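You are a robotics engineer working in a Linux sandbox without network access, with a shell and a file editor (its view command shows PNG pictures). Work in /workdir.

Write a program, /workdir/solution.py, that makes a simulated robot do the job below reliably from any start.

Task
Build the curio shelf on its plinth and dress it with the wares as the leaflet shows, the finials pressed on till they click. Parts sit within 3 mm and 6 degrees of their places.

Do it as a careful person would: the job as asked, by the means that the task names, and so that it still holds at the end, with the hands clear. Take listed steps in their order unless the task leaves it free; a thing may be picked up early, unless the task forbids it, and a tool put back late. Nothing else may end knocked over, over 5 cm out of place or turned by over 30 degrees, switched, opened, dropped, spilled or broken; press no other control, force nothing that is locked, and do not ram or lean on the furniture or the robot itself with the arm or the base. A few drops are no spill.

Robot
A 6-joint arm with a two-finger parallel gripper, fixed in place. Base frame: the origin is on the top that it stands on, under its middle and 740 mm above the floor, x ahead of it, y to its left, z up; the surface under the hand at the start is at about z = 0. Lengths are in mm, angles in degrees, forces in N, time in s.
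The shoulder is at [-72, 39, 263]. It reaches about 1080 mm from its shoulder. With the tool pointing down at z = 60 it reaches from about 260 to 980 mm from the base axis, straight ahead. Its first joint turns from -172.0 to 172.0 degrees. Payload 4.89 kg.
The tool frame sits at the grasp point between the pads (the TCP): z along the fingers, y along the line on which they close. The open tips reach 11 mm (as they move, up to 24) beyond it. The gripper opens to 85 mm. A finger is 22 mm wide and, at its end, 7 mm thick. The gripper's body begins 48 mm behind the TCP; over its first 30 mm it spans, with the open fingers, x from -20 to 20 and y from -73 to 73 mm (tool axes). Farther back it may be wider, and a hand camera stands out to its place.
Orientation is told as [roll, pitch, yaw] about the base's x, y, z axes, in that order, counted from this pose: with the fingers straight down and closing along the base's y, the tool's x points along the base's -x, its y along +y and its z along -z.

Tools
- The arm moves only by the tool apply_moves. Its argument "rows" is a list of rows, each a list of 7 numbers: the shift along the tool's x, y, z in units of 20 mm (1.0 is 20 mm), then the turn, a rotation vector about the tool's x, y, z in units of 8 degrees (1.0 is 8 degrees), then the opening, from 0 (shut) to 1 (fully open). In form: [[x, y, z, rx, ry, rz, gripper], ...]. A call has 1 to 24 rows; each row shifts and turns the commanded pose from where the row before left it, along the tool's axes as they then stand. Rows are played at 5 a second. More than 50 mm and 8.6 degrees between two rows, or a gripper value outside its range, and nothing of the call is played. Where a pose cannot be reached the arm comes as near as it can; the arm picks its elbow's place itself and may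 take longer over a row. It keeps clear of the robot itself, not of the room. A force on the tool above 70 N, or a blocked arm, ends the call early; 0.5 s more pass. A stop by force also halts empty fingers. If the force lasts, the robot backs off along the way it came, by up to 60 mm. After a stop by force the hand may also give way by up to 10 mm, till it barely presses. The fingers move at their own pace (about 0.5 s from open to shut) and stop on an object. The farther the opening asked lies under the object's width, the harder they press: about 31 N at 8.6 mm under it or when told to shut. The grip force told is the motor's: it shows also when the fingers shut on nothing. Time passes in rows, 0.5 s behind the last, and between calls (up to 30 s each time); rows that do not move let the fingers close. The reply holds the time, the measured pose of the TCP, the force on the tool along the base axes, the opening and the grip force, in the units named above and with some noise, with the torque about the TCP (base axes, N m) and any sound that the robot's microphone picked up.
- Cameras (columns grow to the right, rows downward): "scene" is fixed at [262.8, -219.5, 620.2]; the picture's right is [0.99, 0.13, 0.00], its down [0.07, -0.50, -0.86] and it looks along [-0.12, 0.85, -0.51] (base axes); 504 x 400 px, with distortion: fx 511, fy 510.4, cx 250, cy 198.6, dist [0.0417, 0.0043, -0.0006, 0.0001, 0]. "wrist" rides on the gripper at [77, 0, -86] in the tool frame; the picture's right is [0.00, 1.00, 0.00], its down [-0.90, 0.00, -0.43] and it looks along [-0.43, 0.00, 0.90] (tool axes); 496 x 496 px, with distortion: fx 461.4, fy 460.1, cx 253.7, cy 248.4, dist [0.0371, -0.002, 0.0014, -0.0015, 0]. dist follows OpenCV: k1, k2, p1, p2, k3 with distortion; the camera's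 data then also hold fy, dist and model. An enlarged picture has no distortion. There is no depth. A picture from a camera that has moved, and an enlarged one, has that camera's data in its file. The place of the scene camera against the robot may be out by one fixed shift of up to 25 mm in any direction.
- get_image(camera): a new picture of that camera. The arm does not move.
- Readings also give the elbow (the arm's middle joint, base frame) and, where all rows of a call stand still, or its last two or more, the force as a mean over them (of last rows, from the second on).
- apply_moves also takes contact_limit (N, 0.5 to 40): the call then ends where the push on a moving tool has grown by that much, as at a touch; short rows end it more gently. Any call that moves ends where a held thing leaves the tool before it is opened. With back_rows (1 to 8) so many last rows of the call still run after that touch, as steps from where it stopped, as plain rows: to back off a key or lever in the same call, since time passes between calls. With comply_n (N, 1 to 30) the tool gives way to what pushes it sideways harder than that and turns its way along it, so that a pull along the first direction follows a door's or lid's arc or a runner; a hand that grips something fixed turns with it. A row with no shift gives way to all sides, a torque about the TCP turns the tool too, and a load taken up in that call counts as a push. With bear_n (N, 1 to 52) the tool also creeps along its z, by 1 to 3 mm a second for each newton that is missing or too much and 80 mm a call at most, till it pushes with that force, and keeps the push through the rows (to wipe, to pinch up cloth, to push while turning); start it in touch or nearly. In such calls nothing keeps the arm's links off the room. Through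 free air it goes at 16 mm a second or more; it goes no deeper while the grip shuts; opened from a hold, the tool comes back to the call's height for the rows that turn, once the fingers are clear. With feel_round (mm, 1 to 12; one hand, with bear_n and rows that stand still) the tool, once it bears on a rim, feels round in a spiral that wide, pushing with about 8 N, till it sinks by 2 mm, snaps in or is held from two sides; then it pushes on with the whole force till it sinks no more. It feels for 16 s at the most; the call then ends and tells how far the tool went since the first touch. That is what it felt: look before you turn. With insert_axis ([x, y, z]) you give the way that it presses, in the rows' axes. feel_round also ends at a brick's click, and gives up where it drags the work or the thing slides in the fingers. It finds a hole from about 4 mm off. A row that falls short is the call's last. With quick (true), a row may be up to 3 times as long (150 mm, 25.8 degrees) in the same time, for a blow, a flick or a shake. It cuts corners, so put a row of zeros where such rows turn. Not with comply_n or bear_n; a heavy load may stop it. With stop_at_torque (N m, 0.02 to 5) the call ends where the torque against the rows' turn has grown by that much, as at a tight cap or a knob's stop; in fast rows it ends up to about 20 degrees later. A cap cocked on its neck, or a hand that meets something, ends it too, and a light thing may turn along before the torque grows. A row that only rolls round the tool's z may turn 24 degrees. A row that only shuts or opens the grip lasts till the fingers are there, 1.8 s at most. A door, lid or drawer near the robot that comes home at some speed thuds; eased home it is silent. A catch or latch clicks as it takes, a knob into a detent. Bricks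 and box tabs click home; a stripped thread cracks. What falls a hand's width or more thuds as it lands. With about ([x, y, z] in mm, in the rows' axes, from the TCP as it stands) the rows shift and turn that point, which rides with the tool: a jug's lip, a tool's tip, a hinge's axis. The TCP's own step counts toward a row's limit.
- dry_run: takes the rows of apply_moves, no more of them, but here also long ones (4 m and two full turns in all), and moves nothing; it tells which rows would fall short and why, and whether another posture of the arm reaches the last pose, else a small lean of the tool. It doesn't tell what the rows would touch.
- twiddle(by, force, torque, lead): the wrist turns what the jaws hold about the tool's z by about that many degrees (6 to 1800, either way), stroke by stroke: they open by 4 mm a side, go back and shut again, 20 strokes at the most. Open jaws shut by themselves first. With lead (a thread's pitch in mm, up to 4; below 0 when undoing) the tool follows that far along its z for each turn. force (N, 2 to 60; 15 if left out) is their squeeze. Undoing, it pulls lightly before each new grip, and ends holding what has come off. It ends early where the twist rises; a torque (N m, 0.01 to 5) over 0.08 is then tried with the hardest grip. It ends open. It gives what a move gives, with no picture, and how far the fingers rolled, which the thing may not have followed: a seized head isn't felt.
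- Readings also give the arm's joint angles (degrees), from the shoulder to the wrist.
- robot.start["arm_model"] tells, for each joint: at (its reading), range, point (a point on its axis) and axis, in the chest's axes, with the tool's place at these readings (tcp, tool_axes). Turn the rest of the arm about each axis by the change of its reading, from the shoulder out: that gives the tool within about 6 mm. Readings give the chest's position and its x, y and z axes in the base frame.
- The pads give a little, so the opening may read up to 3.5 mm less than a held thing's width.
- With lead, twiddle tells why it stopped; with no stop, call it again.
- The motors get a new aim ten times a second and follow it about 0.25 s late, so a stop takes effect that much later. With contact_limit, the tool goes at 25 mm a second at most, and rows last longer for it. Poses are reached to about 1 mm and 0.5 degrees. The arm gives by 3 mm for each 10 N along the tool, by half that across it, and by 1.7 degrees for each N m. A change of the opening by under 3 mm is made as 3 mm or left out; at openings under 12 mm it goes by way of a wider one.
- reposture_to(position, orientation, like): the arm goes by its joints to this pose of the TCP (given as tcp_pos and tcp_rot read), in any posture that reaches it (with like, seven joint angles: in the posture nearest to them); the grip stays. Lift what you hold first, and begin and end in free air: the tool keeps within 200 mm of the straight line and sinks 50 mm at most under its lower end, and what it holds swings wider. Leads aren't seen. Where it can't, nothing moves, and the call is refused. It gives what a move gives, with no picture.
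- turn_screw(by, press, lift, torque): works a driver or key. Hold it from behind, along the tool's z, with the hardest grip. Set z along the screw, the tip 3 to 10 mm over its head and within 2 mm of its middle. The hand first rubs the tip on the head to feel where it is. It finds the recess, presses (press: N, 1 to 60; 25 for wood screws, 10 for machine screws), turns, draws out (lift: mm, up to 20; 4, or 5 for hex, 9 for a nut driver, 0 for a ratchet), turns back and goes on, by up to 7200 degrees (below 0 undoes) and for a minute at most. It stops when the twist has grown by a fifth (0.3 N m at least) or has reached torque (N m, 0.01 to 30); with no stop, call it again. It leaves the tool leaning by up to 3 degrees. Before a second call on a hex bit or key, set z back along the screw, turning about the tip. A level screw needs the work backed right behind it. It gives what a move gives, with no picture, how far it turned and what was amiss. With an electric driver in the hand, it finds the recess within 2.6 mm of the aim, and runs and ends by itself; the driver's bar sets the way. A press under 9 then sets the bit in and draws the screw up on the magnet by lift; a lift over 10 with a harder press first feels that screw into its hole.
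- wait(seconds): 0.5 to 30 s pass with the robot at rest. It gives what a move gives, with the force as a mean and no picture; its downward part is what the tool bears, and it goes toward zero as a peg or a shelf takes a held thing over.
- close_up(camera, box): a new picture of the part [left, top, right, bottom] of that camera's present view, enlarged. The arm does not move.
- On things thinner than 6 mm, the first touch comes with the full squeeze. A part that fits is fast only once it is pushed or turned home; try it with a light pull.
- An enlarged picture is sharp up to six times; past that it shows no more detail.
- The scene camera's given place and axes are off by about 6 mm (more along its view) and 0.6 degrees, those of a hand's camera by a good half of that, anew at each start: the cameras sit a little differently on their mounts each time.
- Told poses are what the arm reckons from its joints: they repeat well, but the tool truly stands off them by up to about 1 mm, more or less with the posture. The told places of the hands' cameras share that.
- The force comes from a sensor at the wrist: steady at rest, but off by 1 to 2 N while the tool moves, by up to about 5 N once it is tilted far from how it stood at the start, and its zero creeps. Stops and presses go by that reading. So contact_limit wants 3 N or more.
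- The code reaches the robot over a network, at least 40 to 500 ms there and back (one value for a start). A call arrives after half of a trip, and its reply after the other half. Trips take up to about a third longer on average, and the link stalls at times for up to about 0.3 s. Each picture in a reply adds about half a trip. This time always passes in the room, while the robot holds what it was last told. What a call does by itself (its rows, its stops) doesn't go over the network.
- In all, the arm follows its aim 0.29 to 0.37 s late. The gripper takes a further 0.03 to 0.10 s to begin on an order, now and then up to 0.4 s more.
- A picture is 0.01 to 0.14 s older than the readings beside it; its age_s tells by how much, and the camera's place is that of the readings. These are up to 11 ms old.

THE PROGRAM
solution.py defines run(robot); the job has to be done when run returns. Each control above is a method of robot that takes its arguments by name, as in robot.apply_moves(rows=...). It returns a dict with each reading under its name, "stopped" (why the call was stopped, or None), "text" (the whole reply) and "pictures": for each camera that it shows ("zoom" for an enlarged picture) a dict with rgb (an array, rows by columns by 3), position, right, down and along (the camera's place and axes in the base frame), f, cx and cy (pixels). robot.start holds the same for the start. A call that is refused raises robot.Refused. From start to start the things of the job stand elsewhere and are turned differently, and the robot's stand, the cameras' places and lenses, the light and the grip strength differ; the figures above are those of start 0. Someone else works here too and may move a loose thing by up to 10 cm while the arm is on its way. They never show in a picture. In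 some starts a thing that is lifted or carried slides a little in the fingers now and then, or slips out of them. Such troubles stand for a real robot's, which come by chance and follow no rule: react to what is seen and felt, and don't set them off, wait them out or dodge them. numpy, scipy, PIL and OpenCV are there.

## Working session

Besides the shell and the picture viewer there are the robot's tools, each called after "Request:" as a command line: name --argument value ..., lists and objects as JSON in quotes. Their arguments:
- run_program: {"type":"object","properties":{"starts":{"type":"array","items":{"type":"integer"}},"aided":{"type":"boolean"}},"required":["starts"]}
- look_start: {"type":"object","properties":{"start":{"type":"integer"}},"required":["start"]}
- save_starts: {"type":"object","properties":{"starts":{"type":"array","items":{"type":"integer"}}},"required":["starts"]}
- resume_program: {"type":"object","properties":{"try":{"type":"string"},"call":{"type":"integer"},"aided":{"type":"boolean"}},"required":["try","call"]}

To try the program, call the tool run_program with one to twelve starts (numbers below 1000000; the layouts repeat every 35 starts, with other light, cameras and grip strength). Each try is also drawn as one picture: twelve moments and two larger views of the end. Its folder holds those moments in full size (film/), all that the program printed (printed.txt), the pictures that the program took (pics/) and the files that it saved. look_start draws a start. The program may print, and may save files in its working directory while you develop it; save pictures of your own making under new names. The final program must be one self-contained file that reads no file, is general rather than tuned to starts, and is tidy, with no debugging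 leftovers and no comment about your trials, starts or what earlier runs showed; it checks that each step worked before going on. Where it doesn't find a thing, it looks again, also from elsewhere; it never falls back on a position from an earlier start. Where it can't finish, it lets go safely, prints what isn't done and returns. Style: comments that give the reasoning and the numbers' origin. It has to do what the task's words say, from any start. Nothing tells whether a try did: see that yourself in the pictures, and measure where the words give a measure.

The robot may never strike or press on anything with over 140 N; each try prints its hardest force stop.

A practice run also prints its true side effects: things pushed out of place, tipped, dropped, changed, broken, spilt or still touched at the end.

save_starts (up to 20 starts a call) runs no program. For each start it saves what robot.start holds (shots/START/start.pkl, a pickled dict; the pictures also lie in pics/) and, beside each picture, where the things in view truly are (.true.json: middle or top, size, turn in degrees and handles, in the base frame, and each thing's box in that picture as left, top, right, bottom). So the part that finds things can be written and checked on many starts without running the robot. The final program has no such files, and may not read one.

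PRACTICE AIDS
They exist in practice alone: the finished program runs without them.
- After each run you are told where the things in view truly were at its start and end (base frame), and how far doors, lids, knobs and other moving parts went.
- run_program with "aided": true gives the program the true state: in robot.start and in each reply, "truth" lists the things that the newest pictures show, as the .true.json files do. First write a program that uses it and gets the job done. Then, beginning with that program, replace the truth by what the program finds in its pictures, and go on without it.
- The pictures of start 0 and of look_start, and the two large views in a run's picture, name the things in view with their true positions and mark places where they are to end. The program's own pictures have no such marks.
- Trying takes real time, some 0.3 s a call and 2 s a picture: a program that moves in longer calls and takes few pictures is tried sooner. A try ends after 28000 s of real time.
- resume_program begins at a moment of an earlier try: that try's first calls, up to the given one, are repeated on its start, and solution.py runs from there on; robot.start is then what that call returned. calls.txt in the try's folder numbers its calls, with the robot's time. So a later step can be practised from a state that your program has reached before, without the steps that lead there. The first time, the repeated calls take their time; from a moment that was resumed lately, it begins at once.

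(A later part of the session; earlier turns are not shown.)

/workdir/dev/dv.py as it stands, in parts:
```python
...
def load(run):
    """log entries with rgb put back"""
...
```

```bash
cd /workdir/dev; sed -n 1,330p e_job.py
```

```text
# ------------------------------------------------------------------------------------------------
# Ways to hold the parts
# ------------------------------------------------------------------------------------------------

# hold: the hand's pose in the part's frame; width: of the part between the pads; gap: of the open
# fingers; cost: what is given away next to a plain grip from above, counted in degrees of lean.
Grip = namedtuple("Grip", "cost width gap hold")

FINGER_ROOM = 16        # the fingers open this much wider than the part, half of it in tight spots
SQUEEZE = 12            # and are told to shut this much narrower: that gives their full force
LEANS = (0, 12, -12, 24, -24, 36, -36, 45, -45, 52, -52)


def pinches(shape, T):
    """Where a part at pose T can be pinched: where it is widest, above its middle of weight.

    Each is a cost, a point and the line between the pads (in the part's frame), the part's width
    there, and how far up the pads the point should lie.
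    """
    if shape in BOARDS:
        end = shape.high[0] - 13
        return [(0.7 * abs(x), (x, 0, 5), Y, 58, 8) for x in (0, 20, -20, 40, -40, end, -end)]
    if shape in UPRIGHTS:
        return [(0, (0, 0, shape.high[2] - 22), Y, 58, 19)]
    if shape is TEAPOT:
        return [(0.3 * abs(a), (0, 0, 24), carry(turn(Z, a), Y), 63, 17) for a in (0, 18, -18, 35, -35)]
    height, width, inset = ((25.8, 48, 19) if shape in CUPS else (47.5, 47, 18) if shape is VASE else
                            (21, 10, 6) if shape is LID else (12 if is_upright(T) else 17, 15, 8))
    if is_spun(shape, T):
        return [(0, height * Z, across, width, inset) for across in ring(1, 0, 18)[:9]]
    level = unit(cross(T[2, :3], Z))
    found = [(0, height * Z, level, width, inset)]
    if shape is FINIAL:     # also end to end, or askew: the pads then turn it their way
        found += [(cost, shape.middle, carry(turn(T[2, :3], a), level), width, 6)
                  for cost, a, width in ((20, 90, 23), (40, 28, 15), (40, -28, 15))]
    return found


def squared(shape, T, tool):
    """The pose of a part at T once the pads have shut on it."""
    if shape is not FINIAL or is_upright(T):
        return T
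    middle, askew = pose(carry(T, shape.middle)), heading(T[:3, 2]) - heading(tool[:3, 1])
    return middle @ turn(Z, 45 - (askew + 45) % 90) @ inverse(middle) @ T


def grips(shape, T):
    """The grips from above on a part at pose T."""
    # The fingertips keep 1.5 mm above the table, or above the lid's dome.
    floor = carry(T, shape.corners)[:, 2].min() + (13.5 if shape is LID and is_upright(T) else 1.5)
    for cost, point, across, width, inset in pinches(shape, T):
        point, across = carry(T, point), T[:3, :3] @ across
        for side, lean in itertools.product((90, -90), LEANS if abs(across[2]) < 0.15 else ()):
            # Where that is too low, the point is taken nearer to the pad's lowest corner.
            sin, cos = np.sin(np.radians(lean)), np.cos(np.radians(lean))
            share = min(1, (point[2] - floor) / (inset * cos + 11 * abs(sin)))
            aside = 11 * (1 - share) * np.sign(lean)
            tool = (hand_pose(point, heading(across) + side, lean)
                    @ shift(aside, 0, share * inset - finger_reach(width)))
            for extra, gap in ((0, width + FINGER_ROOM), (15, width + FINGER_ROOM // 2)):
                if clearance(hand_skin(gap), [(shape, inverse(tool) @ T)], 1) > 0.5:
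                    yield Grip(cost + extra, width, gap, inverse(T) @ tool)


def touches(shape, T):
    """Poses in which the shut fingertips rest on a flat part at pose T, the plainest first."""
    body = carry(T, shape.solids[0])
    up = max(np.vstack([T[:3, :3].T, -T[:3, :3].T]), key=lambda normal: normal[2])
    face = body[np.argsort(body @ up)[4:]]
    points = {tuple((0.4 * (a + b) + 0.2 * face.mean(0)).round(1)) for a in face for b in face}
    tools = [hand_pose(point, yaw, lean) @ shift(11 * np.sign(lean), 0, -finger_reach(0))
             for point in points for yaw in range(0, 360, 30) for lean in LEANS[:9]]
    return sorted(tools, key=lambda U: awkwardness(U) + 0.2 * np.linalg.norm(U[:3, 3] - face.mean(0)))


def lean_of(tool):
    return np.degrees(np.arccos(min(-tool[2, 2], 1)))


def awkwardness(tool):
    """Least roll at the wrist keeps the camera on the robot's side, and the moves short."""
    return lean_of(tool) / 2 + 3 * abs(posture(tool)[5])


def drawn_back(tool, shape, T):
    """The pose from which to go for a grip: the fingertips 25 mm clear of the part, 55 at least."""
    top = -carry(inverse(tool) @ T, shape.corners)[:, 2].min()
    return tool @ shift(0, 0, -np.clip(top + 45, 55, 85))


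def entry_depth(shape):
    """How far above its seat a part first meets what guides it in."""
    return (9 if shape in BOARDS + UPRIGHTS else PIN_HEIGHT if shape is FINIAL
            else 8.5 if shape is LID else RECESS_DEPTH)


# ------------------------------------------------------------------------------------------------
# The job
# ------------------------------------------------------------------------------------------------

ATTEMPTS = 10           # for each part, the moves that only turn it or put it aside included


class Job(Bench):
    """Plans, takes and places the parts, one after another."""

    def __init__(self, arm):
        super().__init__(arm)
        self.taken = None   # the grip last taken
        self.tried = []     # the hand's poses in the grips taken so far on the present part

    # ---- Planning

    def grip_room(self, part, grip, T):
        """The least room for the hand at a grip on the part at pose T, and on its ways in and out."""
        tool = T @ grip.hold
        if carry(tool, hand_skin(grip.gap))[:, 2].min() < 0.5:
            return -np.inf
        poses = [tool, *line(tool, drawn_back(tool, part.shape, T), 25), raised(tool, 30)]
        slack = min(arm_at(U)[1] for U in poses)
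        return -np.inf if slack < 3 else min(slack - 1, hand_clearance(poses, grip.gap, self.obstacles(part)))

    def grip_has_ways(self, part, grip, T):
        """Whether the hand can come and go at a grip on the part at pose T, with and without it."""
        tool, obstacles = T @ grip.hold, self.obstacles(part)
        load = carry(inverse(grip.hold), part.shape.skin)
        return (self.has_way(raised(tool, 30), grip.width, load, obstacles) and self.has_way(
            drawn_back(tool, part.shape, T), grip.gap, NO_LOAD, obstacles + [(part.shape, T)]))

    def best_move(self, part, start, goals, steepest=55, accept=lambda goal: True):
        """The best grip that takes the part from start to one of the goals, and that goal; or None.

        A start of None stands for the grip in which the part is held now.
        """
        choice = ([self.taken._replace(cost=0, hold=inverse(self.grip))] if start is None
                  else list(grips(part.shape, start)))
        places = [*goals, start]

        @functools.cache
        def drawback(g, p):
            """What a tight or hidden place adds to the cost."""
            room = self.grip_room(part, choice[g], places[p])
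            return np.inf if room < 2 else 2 * max(0, 9 - room) + 40 * (
                1 - self.sight(part, places[p], places[p] @ choice[g].hold))

        @functools.cache
        def has_ways(g, p):
            return self.grip_has_ways(part, choice[g], places[p])

        options = []
        for g, grip in enumerate(choice):
            cost = grip.cost
            if start is not None:
                tool = start @ grip.hold
                tries = sum(np.linalg.norm(difference(T, tool)) < 22 for T in self.tried)
                cost += awkwardness(tool) + 40 * tries if tries < 3 else np.inf
            options += [(cost + awkwardness(goal @ grip.hold), g, p) for p, goal in enumerate(goals)
                        if lean_of(goal @ grip.hold) < steepest]
        best, least_cost = None, np.inf
        for cost, g, p in sorted(options):
            ends = [p] if start is None else [-1, p]
            for end in ends:
                cost += drawback(g, end) if cost < least_cost else 0
            if cost < least_cost and all(has_ways(g, end) for end in ends) and accept(goals[p]):
                best, least_cost = (choice[g], goals[p]), cost
        return best

    def move_home(self, part, start):
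        # A finial is pressed on along the fingers, so it has to be stood up first.
        steepest = 30 if part.shape is FINIAL else 55
        return self.best_move(part, start, like_poses(part.shape, self.seat(part)), steepest)

    def parking(self, part, rest):
        """Lists of poses in which the part could be put down so, the better lists first."""
        if part.shape in UPRIGHTS and is_upright(rest):     # a tenon is too thin to stand on
            return [like_poses(part.shape, part.stand)]
        return [[shift(*spot) @ turn(Z, yaw) @ rest for yaw in range(0, 360, 30)]
                for spot in self.free_spots(part)]

    def move_aside(self, part, start, turns=1):
        """A move to a free spot from where the part can go home, or be stood up first; or None."""
        ways = [] if is_upright(start) else [np.eye(4)]
        ways += [shift(*-start[:3, 3] * (1, 1, 0)) @ start][:turns]
        known = {}

        def leads_on(goal):
            key = tuple(goal[:3, 3 if is_spun(part.shape, goal) else slice(None)].round(1).flat)
            if key not in known:
                with self.imagining(self.ahead_of(part)):
                    known[key] = self.move_home(part, goal) or self.move_aside(part, goal, 0)
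            return known[key]
        for goals in (goals for rest in ways for goals in self.parking(part, rest)):
            move = self.best_move(part, start, goals, accept=leads_on)
            if move:
                return move
        return None

    @contextlib.contextmanager
    def imagining(self, placed=(), gone=()):
        """Plans as if some parts were in their places already, and others out of the way."""
        before = [(p, p.pose, p.done) for p in (*placed, *gone)]
        for p in placed:
            p.pose, p.done = self.plinth.pose @ p.place, True
        for p in gone:
            p.pose = None
        yield
        for p, T, done in before:
            p.pose, p.done = T, done

    def ahead_of(self, part):
        return [p for p in self.parts[:self.parts.index(part)] if not p.done]

    def best_room(self, part, T):
        """The most room that any grip has on the part at pose T; 5 mm are as good as more."""
        most = 0
        for grip in grips(part.shape, T):
            room = min(5, self.grip_room(part, grip, T))
            if room > max(most, 2) and self.grip_has_ways(part, grip, T):
                most = room
                if most == 5:
                    break
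        return most

    def best_slide(self, part):
        """How to slide a flat part to where it can be taken: a pose of the hand and a shift; or None."""
        shape, obstacles = part.shape, self.obstacles(part)
        if shape not in BOARDS + UPRIGHTS or part not in self.loose():
            return None

        def has_room(poses):
            return (min(arm_at(T)[1] for T in poses) > 4
                    and hand_clearance(poses, 0, obstacles) > 5)
        tools = [T for T in touches(shape, part.pose) if has_room([T, raised(T, 30)])
                 and clearance(carry(T, hand_skin(0)), [(shape, part.pose)]) > -1]
        skin = carry(part.pose, shape.skin)
        least = min(clearance(skin, obstacles), 6) - 1
        for length, way in itertools.product((40, 70, 100, 140, 190), ring(1, 0, 18) if tools else ()):
            by = length * way
            goal = shift(*by) @ part.pose
            if (inside(self.outline, goal[:3, 3]) > 40
                    and all(clearance(skin + s, obstacles) > least for s in np.linspace(0, by, 20))
                    and self.best_room(part, goal) == 5):
                for T in tools:
                    ends = [raised(U, 30) for U in (T, shift(*by) @ T)]
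                    if (has_room(line(T, shift(*by) @ T, 15) + ends)
                            and all(self.has_way(U, 0, NO_LOAD, obstacles) for U in ends)):
                        return T, by
        return None

    def blockers(self, part):
        """The one or two loose neighbours without which the part could be taken or slid."""
        skin = carry(part.pose, part.shape.skin)
        near = sorted((p for p in self.loose() if p is not part),
                      key=lambda p: cdist(skin, carry(p.pose, p.shape.skin)).min())[:3]
        for gone in itertools.chain(*(itertools.combinations(near, count) for count in (1, 2))):
            with self.imagining(gone=gone):
                freed = self.best_room(part, part.pose) or self.best_slide(part)
            if freed:
                return gone
        return ()

    def next_step(self, part):
        """What is to be done for the part now, as a function to call; or None."""
        if self.ahead_of(part):
            # The outstretched arm lies low, so the shelf may come to stand between it and a far part.
            with self.imagining(self.ahead_of(part)):
                later = self.best_room(part, part.pose)
            if later == 5 or later and later > self.best_room(part, part.pose) - 1:
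                return None
        elif move := self.move_home(part, part.pose):
            return functools.partial(self.bring, part, *move, self.put_home)
        if move := self.move_aside(part, part.pose):
            return functools.partial(self.bring, part, *move, self.put_aside)
        room = self.best_room(part, part.pose)
        if room < 5 and (slide := self.best_slide(part)):
            return functools.partial(self.slide, part, *slide)
        for other in () if room else self.blockers(part):
            if move := self.move_aside(other, other.pose):
                return functools.partial(self.bring, other, *move, self.put_aside)
        return None

    # ---- Keeping track

    def refit(self, part, view):
        """Updates the pose of a part at rest from a picture; False if it isn't where it should be."""
        T, shape = part.pose, part.shape
        found = track(view, shape, T, lambda slide: on_level(
            T, 0.7, 0.3, 1.5 * slide, np.degrees(1.5 * slide / shape.radius)), self.things(part))
        dbg(' refit',part.name,difference(T,found.pose),*found[1:])
        if merit(found) > GOOD_MERIT:
            part.pose = nearest_like(shape, found.pose, T)
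        return merit(found) > GOOD_MERIT or found.seen < 40

    def see_held(self, view):
        """Updates how the held part sits in the fingers: it may have sagged, or swung between the pads."""
        part, pads = self.held, view.tool @ shift(0, 0, 8)
        T = view.tool @ self.grip
        rivals = [raised(pads @ turn(Y, swing) @ inverse(pads) @ T, -sag)
                  for sag in (0, 7, 14) for swing in (0, -12, 12) if sag or swing]
        found = track(view, part.shape, T, lambda slide: in_fingers(part.shape, self.grip, 0.8 * slide),
                      self.things(part), rivals)
        dbg(' held',difference(T,found.pose),*found[1:])
        if found.seen < 15:
            return
        if merit(found) < 0.3:
            raise Trouble(f"the {part.name} doesn't show in the fingers as it should")
        self.grip = inverse(view.tool) @ found.pose

    def see_shelf(self, view):
        """Updates the pose of the plinth, and of all that stands on it, from its woodwork."""
        built = [self.plinth] + [p for p in self.parts if p.done]
        wood = [p for p in built if p.shape in (PLINTH, *BOARDS, *UPRIGHTS)]
        T = self.plinth.pose
        found = track(view, joined([(p.shape, p.place) for p in wood]), T,
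                      lambda slide: on_level(T, 0.5, 0.05, slide, 0.4 * slide), self.things(*wood))
        dbg(' shelf',difference(T,found.pose),*found[1:])
        if found.seen < 150:        # a board in the hand can hide nearly all of it
            return
        if merit(found) < 0.35:
            raise Trouble("the shelf isn't where it was")
        for p in built:
            p.pose = found.pose @ inverse(T) @ p.pose

    def seat(self, part, view=None):
        """The pose at which the part belongs, on what bears it as the picture shows that."""
        if view:
            self.see_shelf(view)
        bearers = [p for p in self.parts if p.done and p.place[2, 3] < part.place[2, 3]
                   and p.shape in (*BOARDS, TEAPOT)]
        if part.shape in BOARDS or not bearers:
```

```bash
cd /workdir/dev; sed -n 331,640p e_job.py; cat x7.py; cat resume.py
```

```text
            return self.plinth.pose @ part.place
        bearer = bearers[-1]
        if view:
            found = fit([view], bearer.shape, bearer.pose, (1, 1, 0.4, 0.1, 0.1, 0.5),
                        self.things(bearer), 2)
            dbg(' bearer',difference(bearer.pose,found.pose),*found[1:])
            bearer.pose = found.pose if merit(found) > GOOD_MERIT else bearer.pose
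        T = bearer.pose @ inverse(bearer.place) @ part.place
        return flat(T, T[2, 3])

    def look_round(self, part):
        """Makes sure that the part, and all that could have been put beside it, lie where they did."""
        if not self.face(carry(part.pose, part.shape.middle), 400):
            return
        view = self.arm.look()
        for p in [p for p in self.loose() if apart(p.pose, part.pose) < 250]:
            if not self.refit(p, view):
                close = self.inspect(p, p.pose)
                if merit(close) > GOOD_MERIT:
                    p.pose = close.pose
                else:
                    p.lose()

    # ---- Taking

    def take(self, part, grip):
        arm, shape = self.arm, part.shape
        tool = part.pose @ grip.hold
        self.tried.append(tool)
        arm.opening = grip.gap
        self.travel(drawn_back(tool, shape, part.pose), [tool, raised(tool, 30)])
        if not self.refit(part, arm.look(shape, part.pose)):
            self.tried.pop()
            part.lose()
            raise Trouble(f"the {part.name} isn't where it was")
        tool = part.pose @ grip.hold
        back = drawn_back(tool, shape, part.pose)
        self.follow(line(arm.aim, back, 10) + line(back, tool @ shift(0, 0, -45), 15))
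        if self.move(tool, 4, contact_limit=5):
            raise Trouble(f"the fingers met something on their way to the {part.name}")
        if not self.refit(part, arm.look(shape, part.pose)):
            self.tried.pop()
            part.lose()
            raise Trouble(f"the {part.name} isn't between the fingers")
        dbg(' at grip',difference(part.pose@grip.hold,arm.tool))
        if apart(part.pose @ grip.hold, arm.tool) > 1.5:
            self.move(part.pose @ grip.hold, 2, contact_limit=5)
        arm.set_fingers(grip.width - SQUEEZE)
        dbg(' gap',arm.gap,grip.width,arm.force)
        # The pads give by up to 3.5 mm.
        if not -5 < arm.gap - grip.width < 3:
            arm.set_fingers(grip.gap)
            raise Trouble(f"the fingers didn't close on the {part.name} as they should")
        self.held, self.taken = part, grip
        self.grip = inverse(arm.tool) @ squared(shape, part.pose, arm.tool)
        if part.stand is not None and apart(part.pose, part.stand) < 10:
            part.stand = part.pose
        # Slowly while a tenon or a rim may still catch.
        out, clear = raised(arm.aim, 12), raised(arm.aim, 30)
        self.follow(line(arm.aim, out, 3) + line(out, clear, 9) + [clear])
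        self.see_held(arm.look(shape, arm.tool @ self.grip))

    def slide(self, part, tool, by):
        """Draws a flat part over the table with the fingertips: rubber holds wood better than wood does."""
        arm, touch = self.arm, inverse(part.pose) @ tool
        dbg('== slide',part.name,part.pose[:3,3],by,np.degrees(posture(tool)[3:]).round())
        arm.set_fingers(0)
        self.travel(raised(tool, 30), [tool, shift(*by) @ tool])
        if not self.refit(part, arm.look()):
            part.lose()
            raise Trouble(f"the {part.name} isn't where it was")
        tool, height = part.pose @ touch, 3
        if self.move(raised(tool, height), 5, contact_limit=5):
            raise Trouble(f"the fingers met something on their way to the {part.name}")
        rest = arm.force
        for T in [tool] * 5 + line(tool, shift(*by) @ tool, 5):
            push = arm.force - rest
            dbg('  slide',height,(arm.tool-tool)[:3,3],push)
            height += np.clip(0.2 * (push[2] - 7), -2, 1)       # 7 N; the arm gives 0.3 mm for each
            if np.hypot(*push[:2]) > 10 or self.follow([raised(T, height)]):
                break
        part.pose = shift(*(arm.tool - tool)[:2, 3], 0) @ part.pose
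        self.move(raised(arm.aim, 30 - height), 5)

    # ---- Placing

    def line_up(self, locate, height):
        """Brings the held part to height mm over the pose that locate(view) gives it.

        Returns the hand's pose that seats it. Part and seat are measured in the same picture,
        so the errors of camera and arm drop out.
        """
        for look in range(4):
            view = self.arm.look()
            self.see_held(view)
            now = view.tool @ self.grip
            seat = nearest_like(self.held.shape, locate(view), now)
            tool, miss = seat @ inverse(self.grip), difference(raised(seat, height), now)
            dbg(' miss',miss)
            # The hand itself comes to rest up to 0.7 mm off its aim.
            if look and np.hypot(*miss[:2]) < 1 and np.abs(miss[3:]).max() < 0.8:
                break
            if self.room([raised(tool, height)]) < 0:
                raise Trouble(f"the {self.held.name} has slid too far in the fingers")
            self.follow(line(self.arm.aim, raised(tool, height), 6, 3) + [raised(tool, height)])
        return tool

    def feel_down(self, tool, seated):
        """Lowers the hand to pose tool by feel, giving way where a chamfer leads the part aside.

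        Returns whether it got to under seated mm from there. Some 5 N on a board's free end would
        tip it up, so the push is kept under 4 N; the arm gives by about 0.3 mm for each newton.
        """
        arm, heights = self.arm, []
        self.follow([arm.aim] * 3)
        rest = arm.force
        while len(heights) < 6 or heights[-6] - heights[-1] > 0.5:
            push = arm.force - rest
            heights.append(arm.tool[2, 3] - tool[2, 3])
            if push[2]>1 or np.hypot(*push[:2])>.6: dbg('  feel',heights[-1],tool[:3,:3].T@(arm.tool-tool)[:3,3],tool[:3,:3].T@push)
            if heights[-1] < -1 or heights[-1] < seated and push[2] > 2:
                break
            aside = np.clip(0.35 * push[:2], -0.6, 0.6) * (np.hypot(*push[:2]) > 0.5)
            self.follow([shift(*aside, np.clip(0.4 * (push[2] - 3.8), -1.2, 0.5)) @ arm.aim] * 3)
        dbg(' down',heights[-1],difference(tool,arm.tool),arm.force-rest,len(heights))
        return heights[-1] < seated

    def lower(self, locate):
        """Lets the held part down into its seat; where it catches, again a little to one side."""
        part = self.held
        above = entry_depth(part.shape) + 3
        for dx, dy in ((0, 0), (0, 0), (2, 0), (-2, 0), (0, 2), (0, -2)):
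            tool = self.line_up(locate, above) @ self.grip @ shift(dx, dy, 0) @ inverse(self.grip)
            self.move(raised(tool, above), 3)
            # A finial's last millimetres need the firm push.
            if self.feel_down(tool, 4 if part.shape is FINIAL else 2):
                return
            self.move(raised(self.arm.aim, 10), 3)
        raise Trouble(f"the {part.name} doesn't go into its place")

    def press(self, part):
        """Presses a finial onto its pin with one fingertip, till it clicks.

        It stands outside the uprights, where the push would tip the boards up. So the hand is
        rolled till the other fingertip bears on the top board's middle, to hold that down. By the
        shelf's levers that takes up to 37 in 100 of the whole push; it is given 42.
        """
        arm, top = self.arm, carry(part.pose, FINIAL.high * Z)
        outward = heading(self.plinth.pose[:3, 0] * (part.place[0, 3] + 20))
        tip, axis = FULL_GAP / 2 + 3.7, carry(turn(Z, outward), Y)
        roll = np.degrees(np.arcsin((FINIAL.high[2] + RECESS_DEPTH - 3) / (2 * tip)))
        tools = [hand_pose(top, outward - 90 * side) @ turn(X, -side * roll)
                 @ shift(0, -side * tip, -finger_reach(FULL_GAP)) for side in (1, -1)]
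        arm.set_fingers(FULL_GAP)
        tool = min(tools, key=lambda T: abs(posture(T)[5]) + 10 * (self.room([raised(T, 15)]) < 5))
        self.travel(raised(tool, 25), [tool])
        self.move(raised(tool, 3), 6, contact_limit=5)
        fingertip, clicks = carry(inverse(tool), top), arm.clicks
        rest = arm.force[2], arm.moment @ axis
        for _ in range(45):
            push = arm.force[2] - rest[0]
            on_finial = push / 2 - 500 * (arm.moment @ axis - rest[1]) / tip
            if arm.clicks > clicks or push > 52:
                break
            # The wrist gives so much that a tenth of a degree passes on about a newton.
            excess = on_finial - 0.58 * push
            rocked = pose(top) @ turn(axis, np.clip(-0.1 * excess, -0.5, 0.5)) @ pose(-top)
            # The arm gives sideways too, which would cant the finial: keep over the pin.
            stray = (top - carry(arm.tool, fingertip))[:2]
            self.follow([shift(*0.6 * stray, -1.5 * ramp(excess, 4, 1)) @ rocked @ arm.aim])
            dbg(' press',arm.aim[2,3]-tool[2,3],stray,'push',push,'on',on_finial,'roll',difference(tool,arm.tool)[3],'tip',(top - carry(arm.tool, fingertip))[2],arm.clicks)
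        self.follow(line(arm.aim, raised(tool, 3), 1.5) + line(raised(tool, 3), raised(tool, 30), 9))
        if arm.clicks == clicks:
            raise Trouble(f"the {part.name} didn't click")

    def let_go(self):
        """Opens the fingers and draws them back along their own line."""
        arm, part = self.arm, self.held
        part.pose, self.held = arm.tool @ self.grip, None
        arm.set_fingers(self.taken.gap)
        self.move(drawn_back(arm.aim, part.shape, part.pose), 10)

    def put_home(self, part, goal):
        """Puts the held part in its place on the shelf, and checks that it sits there."""
        arm, shape = self.arm, part.shape
        hover = raised(goal @ inverse(self.grip), entry_depth(shape) + SAG + 8)
        if shape in BOARDS:
            # A board hides what is under it, so the shelf is measured from beside it.
            self.travel(max((hover @ shift(0, y, 0) for y in (-60, 60)), key=lambda T: self.room([T])))
            view = arm.look()
            self.see_held(view)
            self.see_shelf(view)
            seat = nearest_like(shape, self.seat(part), goal)
            self.move(raised(seat, entry_depth(shape) + SAG + 8) @ inverse(self.grip), 15)
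        else:
            self.travel(hover)
        self.lower(lambda view: self.seat(part, view))
        self.let_go()

        view = arm.look()
        seat, spin = self.seat(part, view), 7 if shape is TEAPOT else 2
        found = track(view, shape, seat, lambda slide: on_level(seat, slide, slide, 2 * slide, spin * slide),
                      self.things(part), [seat @ turn(axis, 9) for axis in (X, -X, Y, -Y)])
        part.pose = nearest_like(shape, found.pose, seat)
        miss = difference(seat, part.pose)
        dbg(' placed',miss,*found[1:])
        if merit(found) < 0.3:
            part.lose()
            raise Trouble(f"the {part.name} didn't stay in its place")
        # Slots and pins leave no choice of place; a recess does, and gets a finer test.
        if (np.hypot(*miss[:2]) > (2 if entry_depth(shape) == RECESS_DEPTH else 3)
                or miss[2] > 3 or np.abs(miss[3:]).max() > 3.5):
            raise Trouble(f"the {part.name} doesn't sit well")
        if shape is FINIAL:
            part.pose = seat
            self.press(part)
        part.done = True

    def put_aside(self, part, goal):
        """Puts the held part down at a pose on the table, or in the rack."""
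        arm = self.arm
        self.travel(raised(goal @ inverse(self.grip), 30))
        if goal[2, 3] > 10 and part.shape in UPRIGHTS:
            self.lower(lambda view: goal)
        else:
            with contextlib.suppress(Trouble):      # however it sits, the touch will tell
                self.see_held(arm.look(part.shape, arm.tool @ self.grip))
            tool = nearest_like(part.shape, goal, arm.aim @ self.grip) @ inverse(self.grip)
            self.follow(line(arm.aim, raised(tool, 6), 4) + line(raised(tool, 6), raised(tool, -2), 1.5),
                        contact_limit=4)
            dbg(' aside',difference(tool,self.arm.tool),self.arm.force)
        self.let_go()
        part.pose = nearest_like(part.shape, goal, part.pose)
        if not self.refit(part, arm.look(part.shape, part.pose)):
            part.lose()

    def put_down(self):
        """Rids the hand of the part that it holds, standing it up if that can be done."""
        part = self.held
        for rest in [np.eye(4)] + rests(part.shape):
            for goals in self.parking(part, rest):
                move = self.best_move(part, None, goals, 62)
                if move:
                    with contextlib.suppress(Trouble):
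                        self.put_aside(part, move[1])
                    if not self.held:
                        return
                    self.back_off()
        raise Trouble(f"there is no place to put down the {part.name}")

    def back_off(self):
        """Draws the hand out of whatever it was doing: a load straight up, bare fingers along their line."""
        aim = self.arm.aim
        self.move(raised(aim, 20) if self.held else aim @ shift(0, 0, -45), 5, contact_limit=15)

    # ---- The whole

    def bring(self, part, grip, goal, put):
        dbg('==',part.name,put.__name__,part.pose[:3,3],goal[:3,3],np.degrees(posture(part.pose@grip.hold)[3:]).round(),np.degrees(posture(goal@grip.hold)[3:]).round())
        self.take(part, grip)
        put(part, goal)

    def advance(self, part):
        """One try at getting the part into its place, or to where it can be taken better."""
        if self.held:
            self.put_down()
        if part in self.loose():
            self.look_round(part)
        for lost in self.parts:
            if lost.pose is None:
                self.find_again(lost)
        step = self.next_step(part)
        if step:
            step()
        elif not self.ahead_of(part):
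            raise Trouble(f"there is no way to take the {part.name}")

    def work_on(self, part, finished, attempts):
        """Tries so often at most to get on with the part, till finished() is true."""
        self.tried = []
        for _ in range(attempts):
            if finished():
                return
            dbgsnap(self)
            try:
                self.advance(part)
            except Trouble as trouble:
                dbg('TROUBLE',trouble)
                print(f"Trying again: {trouble}.")
                with contextlib.suppress(Trouble):
                    self.back_off()

    def build(self):
        for part in self.parts:
            if part.done: continue
            for later in self.loose():
                self.work_on(later, lambda: later is part or not (
                    self.held or later.pose is None or self.next_step(later)), 5)
            self.work_on(part, lambda: part.done, ATTEMPTS)
            if not part.done:
                raise Trouble(f"the {part.name} couldn't be put in its place")


def run(robot):
    job = Job(Arm(robot))
    job.survey()
    job.build()

def _press(s,part):
    arm,top=s.arm,carry(part.pose,FINIAL.high*Z)
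    arm.set_fingers(0)
    tool=hand_pose(top,heading(top-WAIST))@shift(0,3.7,-finger_reach(0))
    s.travel(raised(tool,15),[tool]); s.move(raised(tool,2),4)
    tip=carry(inverse(tool),top); rest=arm.force
    for i in range(22):
        stray=(top-carry(arm.tool,tip))[:2]
        s.follow([shift(*0.5*stray,-0.8)@arm.aim])
        tr=[]
        if i%3==2:
            r=arm.robot.get_image(camera='scene'); tr=[(t['centre'],t.get('tilt'),t.get('foot_top_z')) for t in r['truth'] if 'top shelf' in t['name'] or 'long shelf' in t['name']]
        dbg(' press',arm.force-rest,top-carry(arm.tool,tip),arm.clicks,tr)
        if arm.clicks or (top-carry(arm.tool,tip))[2]>3: break
    s.move(raised(tool,20),1.5)
Job.press=_press
def _b(s): s.work_on(s.parts[14],lambda:s.parts[14].done,1)
Job.build=_b
"""resume.py run index : embeds a snapshot in solution.py; prints the call to resume from"""
import pickle,glob,sys,zlib,base64
d=glob.glob(f'/workdir/runs/{sys.argv[1]}*')[-1]; S=pickle.load(open(d+'/snaps.pkl','rb'))[int(sys.argv[2])]
open('/workdir/solution.py','a').write('\nRESUME=%r\n'%base64.b64encode(zlib.compress(pickle.dumps(S)))); print(d,S['call'],sum(p['done'] for p in S['parts']))
```

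```bash
cd /workdir/dev; cat t43.py; ls ../runs | tail -30; python3 - <<'E'
import pickle,glob
d=glob.glob('/workdir/runs/033_start12*')[-1]
L=pickle.load(open(d+'/log.pkl','rb'))
for i in range(640,700):
    n,kw,r=L[i]
    if n=='get_image':
        print(i,[t for t in r['truth'] if 'finial' in t['name'] or 'top shelf' in t['name']]); break
E
grep -n "finial\|press\|placed\|TROUBLE" ../runs/033_start12*/trace.txt | tail -60 | cut -c1-200
```

```text
from dv import *
import glob,re
for d in sorted(sum([glob.glob('/workdir/runs/%s*'%a) for a in sys.argv[1:]],[])):
    L=pickle.load(open(d+'/log.pkl','rb')); T=open(d+'/trace.txt').read().split('\n')
    groups=[]; name=''
    for i,l in enumerate(T):
        if '==' in l: name=l.split('==')[1].split('[')[0]
        if ' placed ' in l: placed=l
        if ' press ' in l:
            c=int(l[1:l.index(']')])
            if groups and groups[-1][1][-1]==c-1: groups[-1][1].append(c)
            else: groups.append((name,[c],placed))
    last=None
    for name,cs,placed in groups:
        if placed==last: continue
        last=placed
        r0=L[cs[0]-1][2]; A=told(r0)
        tips=[np.array([0,s*46.2,11]) for s in (1,-1)]; hi=max(tips,key=lambda t:carry(A,t)[2]); lo=min(tips,key=lambda t:carry(A,t)[2])
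        out=unit((carry(A,hi)-carry(A,lo))*(1,1,0)); side=np.cross(Z,out)
        rs=[L[c][2] for c in cs[1:11]]
        print(os.path.basename(d)[4:],name[:6],'click' if 'snap' in str(L[cs[-1]][2].get('heard')) else 'NO   ',' '.join('%2.0f/%.1f/%.1f'%(r['ft_force'][2],carry(A,hi)[2]-3-carry(told(r),hi)[2],carry(A,lo)[2]-3-carry(told(r),lo)[2]) for r in rs[1:]),placed[placed.index(' ['):][:14])
030_start4
030_start5
031_start0
031_start1
031_start2
031_start4
031_start5
031_start7
032_start10
032_start11
032_start12
032_start13
032_start14
032_start15
032_start16
032_start3
032_start6
032_start7
032_start8
032_start9
033_start11
033_start12
033_start14
033_start15
033_start2
033_start6
033_start8
033_start9
034_start12
035_start12
646 [{'name': 'top shelf board', 'centre': [256.0, -592.0, 191.0], 'size': [224.0, 58.0, 18.0], 'yaw': -95.0, 'tilt': 0, 'foot_top_z': [182.0, 200.0]}]
550:[782] TROUBLE the right finial didn't click
551:[783] == right finial put_home [ 249.66 -682.88  192.06] [ 249.66 -682.88  192.06] [ -22.   99. -159.] [24. 90. -1.]
552:[786]  refit right finial [ 0.82  0.86  0.16 -0.01 -0.01 -0.  ] 1.00 0.99779373 60.27
553:[789]  refit right finial [-0.22  0.14  0.31 -0.01 -0.06  0.  ] 1.00 0.9629101 72.89
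574:[813]  placed [ 0.31 -0.26  0.07 -0.02  0.08  0.  ] 1.00 1.0 63.12
575:[818]  press 1.53 [-0.07  0.33] [-0.3 -0.4 -0.3] 85.20 1
576:[819]  press 0.10 [-0.17  0.63] [-0.5 -0.8  1.7] 85.20 1
577:[820]  press -1.40 [ 0.33 -0.07] [-1.3 -1.1  4.1] 85.20 1
578:[821]  press -2.90 [0.33 0.13] [-1.6 -0.7  5.8] 85.20 1
579:[822]  press -4.40 [-0.17 -0.37] [-0.7 -1.   7.7] 85.20 1
580:[823]  press -5.90 [-0.07  0.13] [-0.6 -1.   9. ] 85.20 1
581:[824]  press -7.40 [0.03 0.82] [-0.3 -0.3  9.8] 85.20 1
582:[825]  press -8.90 [-0.37  0.22] [-0.9 -1.3 11.2] 85.60 1
583:[826]  press -10.40 [-0.47  0.02] [ 0.6 -0.6 15.3] 85.60 1
584:[827]  press -11.90 [0.03 0.92] [ 0.6 -0.9 16.8] 85.60 1
585:[828]  press -13.40 [0.23 0.31] [-0.8 -0.9 18.9] 85.60 1
586:[829]  press -14.90 [0.03 0.51] [-1.8 -0.8 22.2] 85.60 1
587:[830]  press -16.40 [-0.07  0.  ] [-0.4 -0.5 24.6] 85.60 1
588:[831]  press -17.90 [0.03 0.1 ] [-0.8 -0.2 26.7] 85.60 1
589:[832]  press -19.40 [0.13 0.3 ] [-1.8 -0.1 30.5] 85.60 1
590:[833]  press -20.90 [ 0.01 -0.01] [-1.9  0.9 33.1] 85.60 1
591:[834]  press -22.40 [0.01 0.39] [-2.   1.1 36.8] 85.60 1
592:[835]  press -23.90 [-0.09  0.58] [-0.8  1.  38.6] 86.00 1
593:[836]  press -25.40 [0.01 0.08] [-2.1  1.1 42.7] 86.00 1
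594:[838]  press 1.78 [ 0.13 -1.27] [-0.6  0.   0.6] 85.20 1
595:[839]  press 0.47 [ 0.13 -0.97] [0.4 0.3 0.1] 85.20 1
596:[840]  press -0.53 [0.33 0.53] [-0.7 -0.2  2.4] 85.20 1
597:[841]  press -2.03 [-0.37  0.13] [-0.1  0.3  4.8] 85.20 1
598:[842]  press -3.53 [ 0.13 -0.17] [-0.5  0.1  5.9] 85.20 1
599:[843]  press -5.03 [0.33 0.23] [-0.7 -0.1  8.2] 85.20 1
600:[844]  press -6.53 [-0.49  0.02] [-1.3 -0.6  8.5] 85.20 1
601:[845]  press -8.03 [0.03 0.42] [-1.1 -1.  10.5] 85.60 1
602:[846]  press -9.53 [-0.09  0.31] [-1.6 -1.  13.1] 85.60 1
603:[847]  press -11.03 [-0.19  0.31] [-1.4 -0.4 15.3] 85.60 1
604:[848]  press -12.53 [-0.19  0.51] [ 0.  -0.6 19. ] 85.60 1
605:[849]  press -14.03 [0.01 0.1 ] [ 0.   0.2 20.6] 85.60 1
606:[850]  press -15.53 [0.01 0.3 ] [ 0.6  0.2 22.4] 85.60 1
607:[851]  press -17.03 [0.03 0.1 ] [ 0.6  1.  26.2] 85.60 1
608:[852]  press -18.53 [0.13 0.3 ] [-0.5  0.7 28.3] 85.60 1
609:[853]  press -20.03 [-0.09  0.09] [-0.2  1.5 30.2] 85.60 1
610:[854]  press -21.53 [0.01 0.49] [-1.5  1.5 34.2] 85.60 1
611:[855]  press -23.03 [-0.29  0.49] [-0.9  1.1 36.6] 85.60 1
612:[856]  press -24.53 [-0.19 -0.02] [ 0.5  1.  40.4] 86.00 1
613:[857]  press -26.03 [0.12 0.38] [-0.1  1.  42.3] 86.00 1
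614:[859] TROUBLE the right finial didn't click
615:[860] == right finial put_home [ 250.13 -683.41  192.07] [ 250.13 -683.41  192.07] [-22.  99.  21.] [-24.  90.  -1.]
616:[863]  refit right finial [ 0.91  0.21  0.33 -0.02  0.01 -0.15] 1.00 0.8944773 74.95
617:[866]  refit right finial [-0.23  0.05  0.31  0.    0.01 -0.22] 1.00 0.8664034 73.53
639:[888]  placed [ 0.91  0.44  0.22 -0.03 -0.02  0.  ] 0.98 0.92543906 75.03
640:[893]  press 1.49 [ 0.8  -0.06] [-0.2 -1.6  1. ] 85.20 1
641:[894]  press -0.01 [-0.8   0.04] [ 0.7 -1.1  3. ] 85.20 1
642:[895]  press -1.51 [ 0.51 -0.05] [ 0.1 -1.1  5.3] 85.20 1
643:[896]  press -3.01 [0.21 0.45] [-0.3 -1.4  6.5] 85.20 1
644:[897]  press -4.51 [-0.31  0.14] [ 0.1 -0.7  8.7] 85.20 1
645:[898]  press -6.01 [ 0.11 -0.05] [ 0.3 -0.5  9.7] 85.20 1
646:[899]  press -7.51 [0.19 0.14] [-1.2 -0.8 12.2] 85.60 1
647:[900]  press -9.01 [-0.31  0.54] [-1.1 -0.7 14. ] 85.60 1
648:[901]  press -10.51 [-0.11  1.23] [ 0.3 -1.8 15.6] 85.60 2
670:[932]  placed [ 0.28  0.71  0.13 -0.1  -0.27 -0.12] 0.90 0.9753277 449.72
692:[966]  placed [ 0.73  0.59  0.33 -0.07  0.01 -0.  ] 0.82 1.0 133.55
```

```bash
cd /workdir/dev; grep -n "finial\|placed\|TROUBLE" ../runs/033_start12*/trace.txt | tail -32 | cut -c1-170; grep -A3 "^\[65[0-9]\]  placed\|^\[66[0-9]\]  placed" ../runs/033_start12*/trace.txt; python3 t43.py 033 032
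```

```text
402:[593]  refit right finial [ 0.06 -0.37 -0.34  1.23  0.    0.  ] 0.82 0.99210167 108.00
403:[593] == right finial put_aside [ 407.62 -804.17    7.46] [ 230.8  -339.45    7.46] [-0. 90.  9.] [ -0.  90. -57.]
404:[596]  refit right finial [ 0.   -0.13 -0.19 -0.05  0.01  0.  ] 0.84 0.99262697 107.13
405:[599]  refit right finial [-0.16  0.09 -0.4  -0.29 -0.    0.  ] 0.97 0.9471722 108.77
412:[610]  refit right finial [-0.06 -2.72  1.05 -0.15  0.01 -0.  ] 0.92 0.9920122 107.79
413:[613]  refit right finial [-0.02 -0.3   0.34  0.65  0.    0.  ] 0.85 0.9995192 106.04
414:[613] == right finial put_aside [ 230.8  -342.78    7.55] [ 230.8  -339.45    0.  ] [ 28. 113. 144.] [52. 72. 13.]
415:[616]  refit right finial [-0.17  0.29  0.38 -0.8   0.02 -0.  ] 1.00 0.9614079 80.14
416:[619]  refit right finial [-0.07  0.23  0.02  0.06  0.02 -0.  ] 0.82 0.9353636 76.96
423:[630]  refit right finial [-0.12 -0.29  0.1  -0.    0.02 -0.2 ] 1.00 0.98733723 80.07
424:[633]  refit right finial [ 0.32 -0.17 -0.02 -0.01  0.01  0.03] 0.95 1.0 80.11
425:[633] == right finial put_home [ 231.29 -339.51    0.08] [ 248.57 -681.71  191.56] [20. 76. 34.] [24. 90. -0.]
426:[636]  refit right finial [ 0.13  0.33  0.13  0.   -0.03 -0.  ] 1.00 0.991157 61.73
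427:[639]  refit right finial [ 0.23 -0.24  0.06 -0.01 -0.01 -0.03] 0.96 0.9910725 73.02
450:[663]  placed [-0.07  0.22  0.06 -0.03  0.07  0.  ] 1.00 1.0 61.66
489:[708] TROUBLE the right finial didn't click
490:[709] == right finial put_home [ 249.28 -682.05  192.11] [ 249.28 -682.05  192.11] [24. 90. -1.] [24. 90. -1.]
491:[712]  refit right finial [ 0.95  0.19  0.15 -0.01  0.03 -0.  ] 1.00 0.9994468 63.20
492:[715]  refit right finial [-0.09  0.39  0.32 -0.01  0.05 -0.03] 1.00 0.9500782 73.05
511:[737]  placed [ 0.49  0.17  0.07 -0.02  0.08 -0.  ] 1.00 1.0 63.34
550:[782] TROUBLE the right finial didn't click
551:[783] == right finial put_home [ 249.66 -682.88  192.06] [ 249.66 -682.88  192.06] [ -22.   99. -159.] [24. 90. -1.]
552:[786]  refit right finial [ 0.82  0.86  0.16 -0.01 -0.01 -0.  ] 1.00 0.99779373 60.27
553:[789]  refit right finial [-0.22  0.14  0.31 -0.01 -0.06  0.  ] 1.00 0.9629101 72.89
574:[813]  placed [ 0.31 -0.26  0.07 -0.02  0.08  0.  ] 1.00 1.0 63.12
614:[859] TROUBLE the right finial didn't click
615:[860] == right finial put_home [ 250.13 -683.41  192.07] [ 250.13 -683.41  192.07] [-22.  99.  21.] [-24.  90.  -1.]
616:[863]  refit right finial [ 0.91  0.21  0.33 -0.02  0.01 -0.15] 1.00 0.8944773 74.95
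617:[866]  refit right finial [-0.23  0.05  0.31  0.    0.01 -0.22] 1.00 0.8664034 73.53
639:[888]  placed [ 0.91  0.44  0.22 -0.03 -0.02  0.  ] 0.98 0.92543906 75.03
670:[932]  placed [ 0.28  0.71  0.13 -0.1  -0.27 -0.12] 0.90 0.9753277 449.72
692:[966]  placed [ 0.73  0.59  0.33 -0.07  0.01 -0.  ] 0.82 1.0 133.55
[663]  placed [-0.07  0.22  0.06 -0.03  0.07  0.  ] 1.00 1.0 61.66
[668]  press 1.50 [-0.11 -0.01] [-0.8 -0.9  0.5] 84.80 1
[669]  press 0.36 [-0.01 -0.11] [-0.5 -0.4  0.4] 85.20 1
[670]  press -1.14 [-0.01 -0.31] [-0.3 -0.7  3.6] 85.20 1
start10  left  click  4/0.3/0.7  7/0.8/1.6  8/1.5/2.1 10/1.6/2.4 14/1.9/3.0 17/1.9/3.3 20/1.9/3.4 21/1.9/3.8 26/2.4/4.6  [ 0.   -0.25 
start10  right NO     4/-0.1/0.3  6/0.2/1.0  8/0.5/1.6 10/1.7/3.0 12/1.7/3.2 16/1.9/3.6 18/1.8/3.9 21/1.8/4.0 25/2.0/4.5  [ 0.84 -0.36 
start10  right NO     6/-0.4/0.4  7/-0.3/0.6  9/0.2/1.5 12/1.0/2.4 13/1.2/2.9 16/1.2/3.1 20/1.2/3.4 23/1.3/3.5 27/1.2/3.7  [0.49 0.22 0.
start10  right click  5/-1.3/-0.7  7/-0.8/0.1  9/-0.3/0.8 11/0.2/1.6 13/1.0/2.5 15/1.2/2.9 18/1.2/3.3 22/1.3/3.6 24/1.3/4.0  [ 0.24 -0.06 
start13  left  click  3/0.7/0.9  5/1.0/1.4  8/1.6/2.4 10/2.1/3.2 13/2.4/3.7 16/2.4/3.9 19/2.4/4.1 23/2.5/4.6 25/2.8/5.0  [ 0.2  -0.16 
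start13  right NO     4/-0.3/0.6  6/0.0/1.3  8/0.7/2.2 10/1.1/3.0 11/1.8/3.9 13/1.8/4.0 17/1.9/4.4 19/1.9/4.7 23/2.0/5.0  [ 0.82  0.04 
start13  right NO     4/-0.1/0.5  6/0.3/1.2  8/0.7/2.0  9/1.3/2.8 10/1.7/3.4 12/1.9/3.6 16/1.9/4.1 18/2.1/4.4 22/2.1/4.8  [ 0.98 -0.13 
start13  right click  4/-0.2/0.2  6/0.1/0.9  8/0.5/1.6  9/1.0/2.4 11/1.5/3.2 14/1.7/3.6 14/2.1/4.0  [ 0.13 -0.34 
start14  left  click  6/-1.2/-0.4  7/-0.5/0.6  9/-0.4/0.9 12/-0.1/1.4 15/0.2/2.1 16/0.2/2.3 19/0.3/2.6 22/0.3/2.9 24/0.5/3.3  [-0.66 -0.08 
start16  left  click  6/-0.8/-0.2  7/-0.5/0.3 10/0.1/1.0 13/0.3/1.6 17/0.5/2.0 20/0.6/2.5 22/0.6/2.7 25/0.6/2.9 30/0.6/3.2  [ 0.63  0.25 
start16  right NO     5/-1.2/-0.8  7/-1.0/0.1  9/-0.5/0.9  9/-0.3/1.2 12/0.5/2.2 14/0.7/2.6 18/0.6/2.8 20/0.6/3.1 24/0.7/3.3  [ 0.83 -0.28 
start16  right NO     5/-0.6/-0.0  6/-0.5/0.4  8/-0.1/1.2 10/0.5/2.0 12/1.1/3.0 15/1.4/3.3 17/1.4/3.5 21/1.3/3.8 23/1.4/4.1  [ 0.66  0.3  
start16  right click  5/-0.5/0.1  7/-0.2/0.7  9/0.4/1.7 10/0.8/2.5 12/1.1/3.0 15/1.5/3.7 16/2.1/4.4  [-0.02  0.29 
start3  left  click  4/0.3/0.7  7/0.5/1.3 10/1.1/2.0 11/1.2/2.3 14/2.0/3.4  [ 0.34  0.24 
start3  right NO     5/-0.5/0.3  6/-0.4/0.5  8/0.6/2.0  8/1.0/2.4 12/1.3/3.0 14/1.4/3.3 17/1.4/3.7 20/1.1/3.6 22/1.2/3.7  [ 0.68  0.38 
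start3  right NO     4/-0.6/-0.0  5/-0.3/0.6  7/0.0/1.3  9/0.6/2.1 12/0.7/2.6 12/1.0/3.1 16/1.6/3.8 19/1.6/4.1 22/1.6/4.4  [ 0.22  0.   
start3  right click  2/-0.0/0.4  4/0.3/0.9  7/0.6/1.5  8/1.2/2.3 10/1.8/3.2 13/1.9/3.6 14/1.9/3.8 18/2.0/4.1 20/2.0/4.2  [-0.13  0.07 
start7  left  click  4/0.0/0.3  7/0.4/1.0  9/1.0/1.9 11/1.2/2.3 16/1.4/2.8 18/1.4/3.1 21/1.4/3.3 26/1.4/3.7 28/1.5/4.0  [ 0.09 -0.44 
start7  right NO     4/-1.1/-0.5  8/-0.4/0.7  9/-0.1/1.2  9/0.9/2.3 12/1.2/2.9 15/1.2/3.1 16/1.1/3.3 20/1.2/3.7 22/1.4/3.9  [ 1.   -0.22 
start7  right NO     5/-1.0/-0.4  7/-0.6/0.3 10/-0.4/0.9 10/0.4/1.8 12/1.1/3.0 14/1.1/3.2 16/1.1/3.3 20/1.2/3.7 22/1.0/3.8  [ 0.65 -0.22 
start7  right NO     5/-1.1/-0.5  7/-0.8/0.1  9/-0.1/1.2 10/0.7/2.1 12/1.2/2.9 15/1.2/3.3 17/1.2/3.4 21/1.3/3.8 23/1.3/4.0  [ 0.38  0.22 
start7  right click  5/-0.8/-0.2  7/-0.6/0.3  9/-0.3/1.0 10/0.5/2.0 12/1.1/3.0 14/1.1/3.2 16/1.2/3.4 18/1.3/3.6 22/1.3/4.0  [ 0.08  0.21 
start11  left  click  4/-0.3/0.1  7/-0.0/0.8  9/0.4/1.5 11/0.6/1.7 16/1.0/2.5 18/1.1/2.8 20/1.5/3.4  [ 0.05  0.22 
start11  right click  6/-0.6/0.2  7/-0.3/0.5  9/0.0/1.3 11/0.8/2.3 12/1.0/2.5 14/1.5/3.4  [-0.13  0.1  
start12  left  click  2/0.3/0.6  5/0.6/1.0  7/0.7/1.5 10/1.6/2.7 13/1.8/3.1 15/2.0/3.4 20/2.0/3.9 23/2.1/4.0 25/2.0/4.1  [ 0.38 -0.17 
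start12  right NO     4/-0.0/0.6  6/0.3/1.2  8/0.5/1.8 10/1.2/2.7 10/1.9/3.6 11/2.0/3.9 14/2.3/4.6 17/2.4/4.9 18/2.4/5.1  [-0.07  0.22 
start12  right NO     4/-0.0/0.4  6/0.3/1.1  8/0.8/1.9  9/1.5/2.9  9/2.0/3.5 11/2.0/3.9 15/2.0/4.2 17/2.1/4.4 20/2.1/4.6  [ 0.49  0.17 
start12  right NO     4/-0.2/0.4  6/-0.3/0.6  8/0.0/1.3  9/1.0/2.4 10/1.6/3.1 11/1.7/3.6 15/1.7/3.9 17/1.7/4.0 19/1.7/4.4  [ 0.31 -0.26 
start12  right click  5/-0.3/0.5  6/-0.2/0.7  9/-0.1/1.2 10/1.1/2.6 12/1.4/3.1 14/1.5/3.6 16/1.8/4.0  [ 0.91  0.44 
start15  left  click  4/-0.4/0.0  7/-0.0/0.8  9/0.7/1.6 10/0.8/1.9 16/1.0/2.4 18/1.0/2.7 20/1.0/2.9 26/1.1/3.3 28/1.5/4.0  [ 0.33  0.16 
start15  right click  3/0.2/0.6  5/0.4/1.2  7/0.7/1.8  9/1.2/2.7 10/2.0/3.7 12/2.1/4.0 15/2.6/4.8  [-0.04  0.06 
start8  left  click  4/-0.4/0.0  6/-0.1/0.7  8/0.6/1.5 11/0.9/2.0 14/1.0/2.4 17/1.0/2.5 22/1.0/2.9 24/1.4/3.6  [-0.26  0.01 
start8  right NO     3/-0.9/-0.3  4/-0.6/0.3  6/-0.3/1.0  8/0.4/1.8 10/0.7/2.4 13/0.9/3.0 15/1.1/3.4 16/1.1/3.6 20/1.1/3.9  [ 0.2   0.25 
start8  right NO     2/-0.1/0.3  4/0.1/0.9  6/0.4/1.5  7/0.7/2.1  8/1.4/3.1 12/1.7/3.8 14/1.8/4.0 16/2.0/4.3 20/1.9/4.7  [-0.03 -0.23 
start8  right click  2/0.2/0.6  4/0.4/1.2  5/0.6/1.7  6/0.9/2.4  8/1.7/3.4 12/1.9/3.8 14/1.9/4.1 16/2.2/4.7 18/2.2/4.9  [-0.13 -0.02 
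start9  left  click  6/-0.1/0.1  7/0.1/0.4 10/1.1/1.5 12/1.4/2.0 15/1.3/2.1 17/1.4/2.5 21/1.9/3.3  [ 0.11  0.14 
start9  right NO     3/-1.0/-0.6  4/-0.7/0.1  6/-0.5/0.8  7/0.2/1.6  9/0.8/2.5 12/0.8/2.7 14/0.8/2.9 15/0.8/3.1 19/1.0/3.7  [ 0.07 -0.38 
start9  right NO     3/-0.3/0.3  4/-0.1/0.8  6/0.2/1.5  8/0.6/2.1  9/1.3/3.0 11/1.4/3.5 14/1.6/3.9 15/1.6/4.1 18/1.6/4.3  [ 0.25 -0.35 
start9  right NO     3/-0.8/-0.2  4/-0.4/0.5  6/-0.1/1.2  8/0.1/1.6  9/0.9/2.6 12/1.1/3.2 14/1.2/3.4 16/1.2/3.7 18/1.2/3.9  [-0.05  0.03 
start9  right NO     4/-0.8/-0.0  5/-0.7/0.4  7/-0.4/1.0  8/0.6/2.1 10/0.8/2.5 11/0.8/2.9 13/0.9/3.1 17/0.8/3.5 20/0.8/3.8  [ 1.13  0.02 
start9  right click  3/-1.1/-0.5  5/-0.9/0.2  6/-0.7/0.6  8/0.4/1.9 10/0.8/2.5 11/0.7/2.8 14/0.9/3.1 17/1.4/3.9  [ 1.25  0.05 
```

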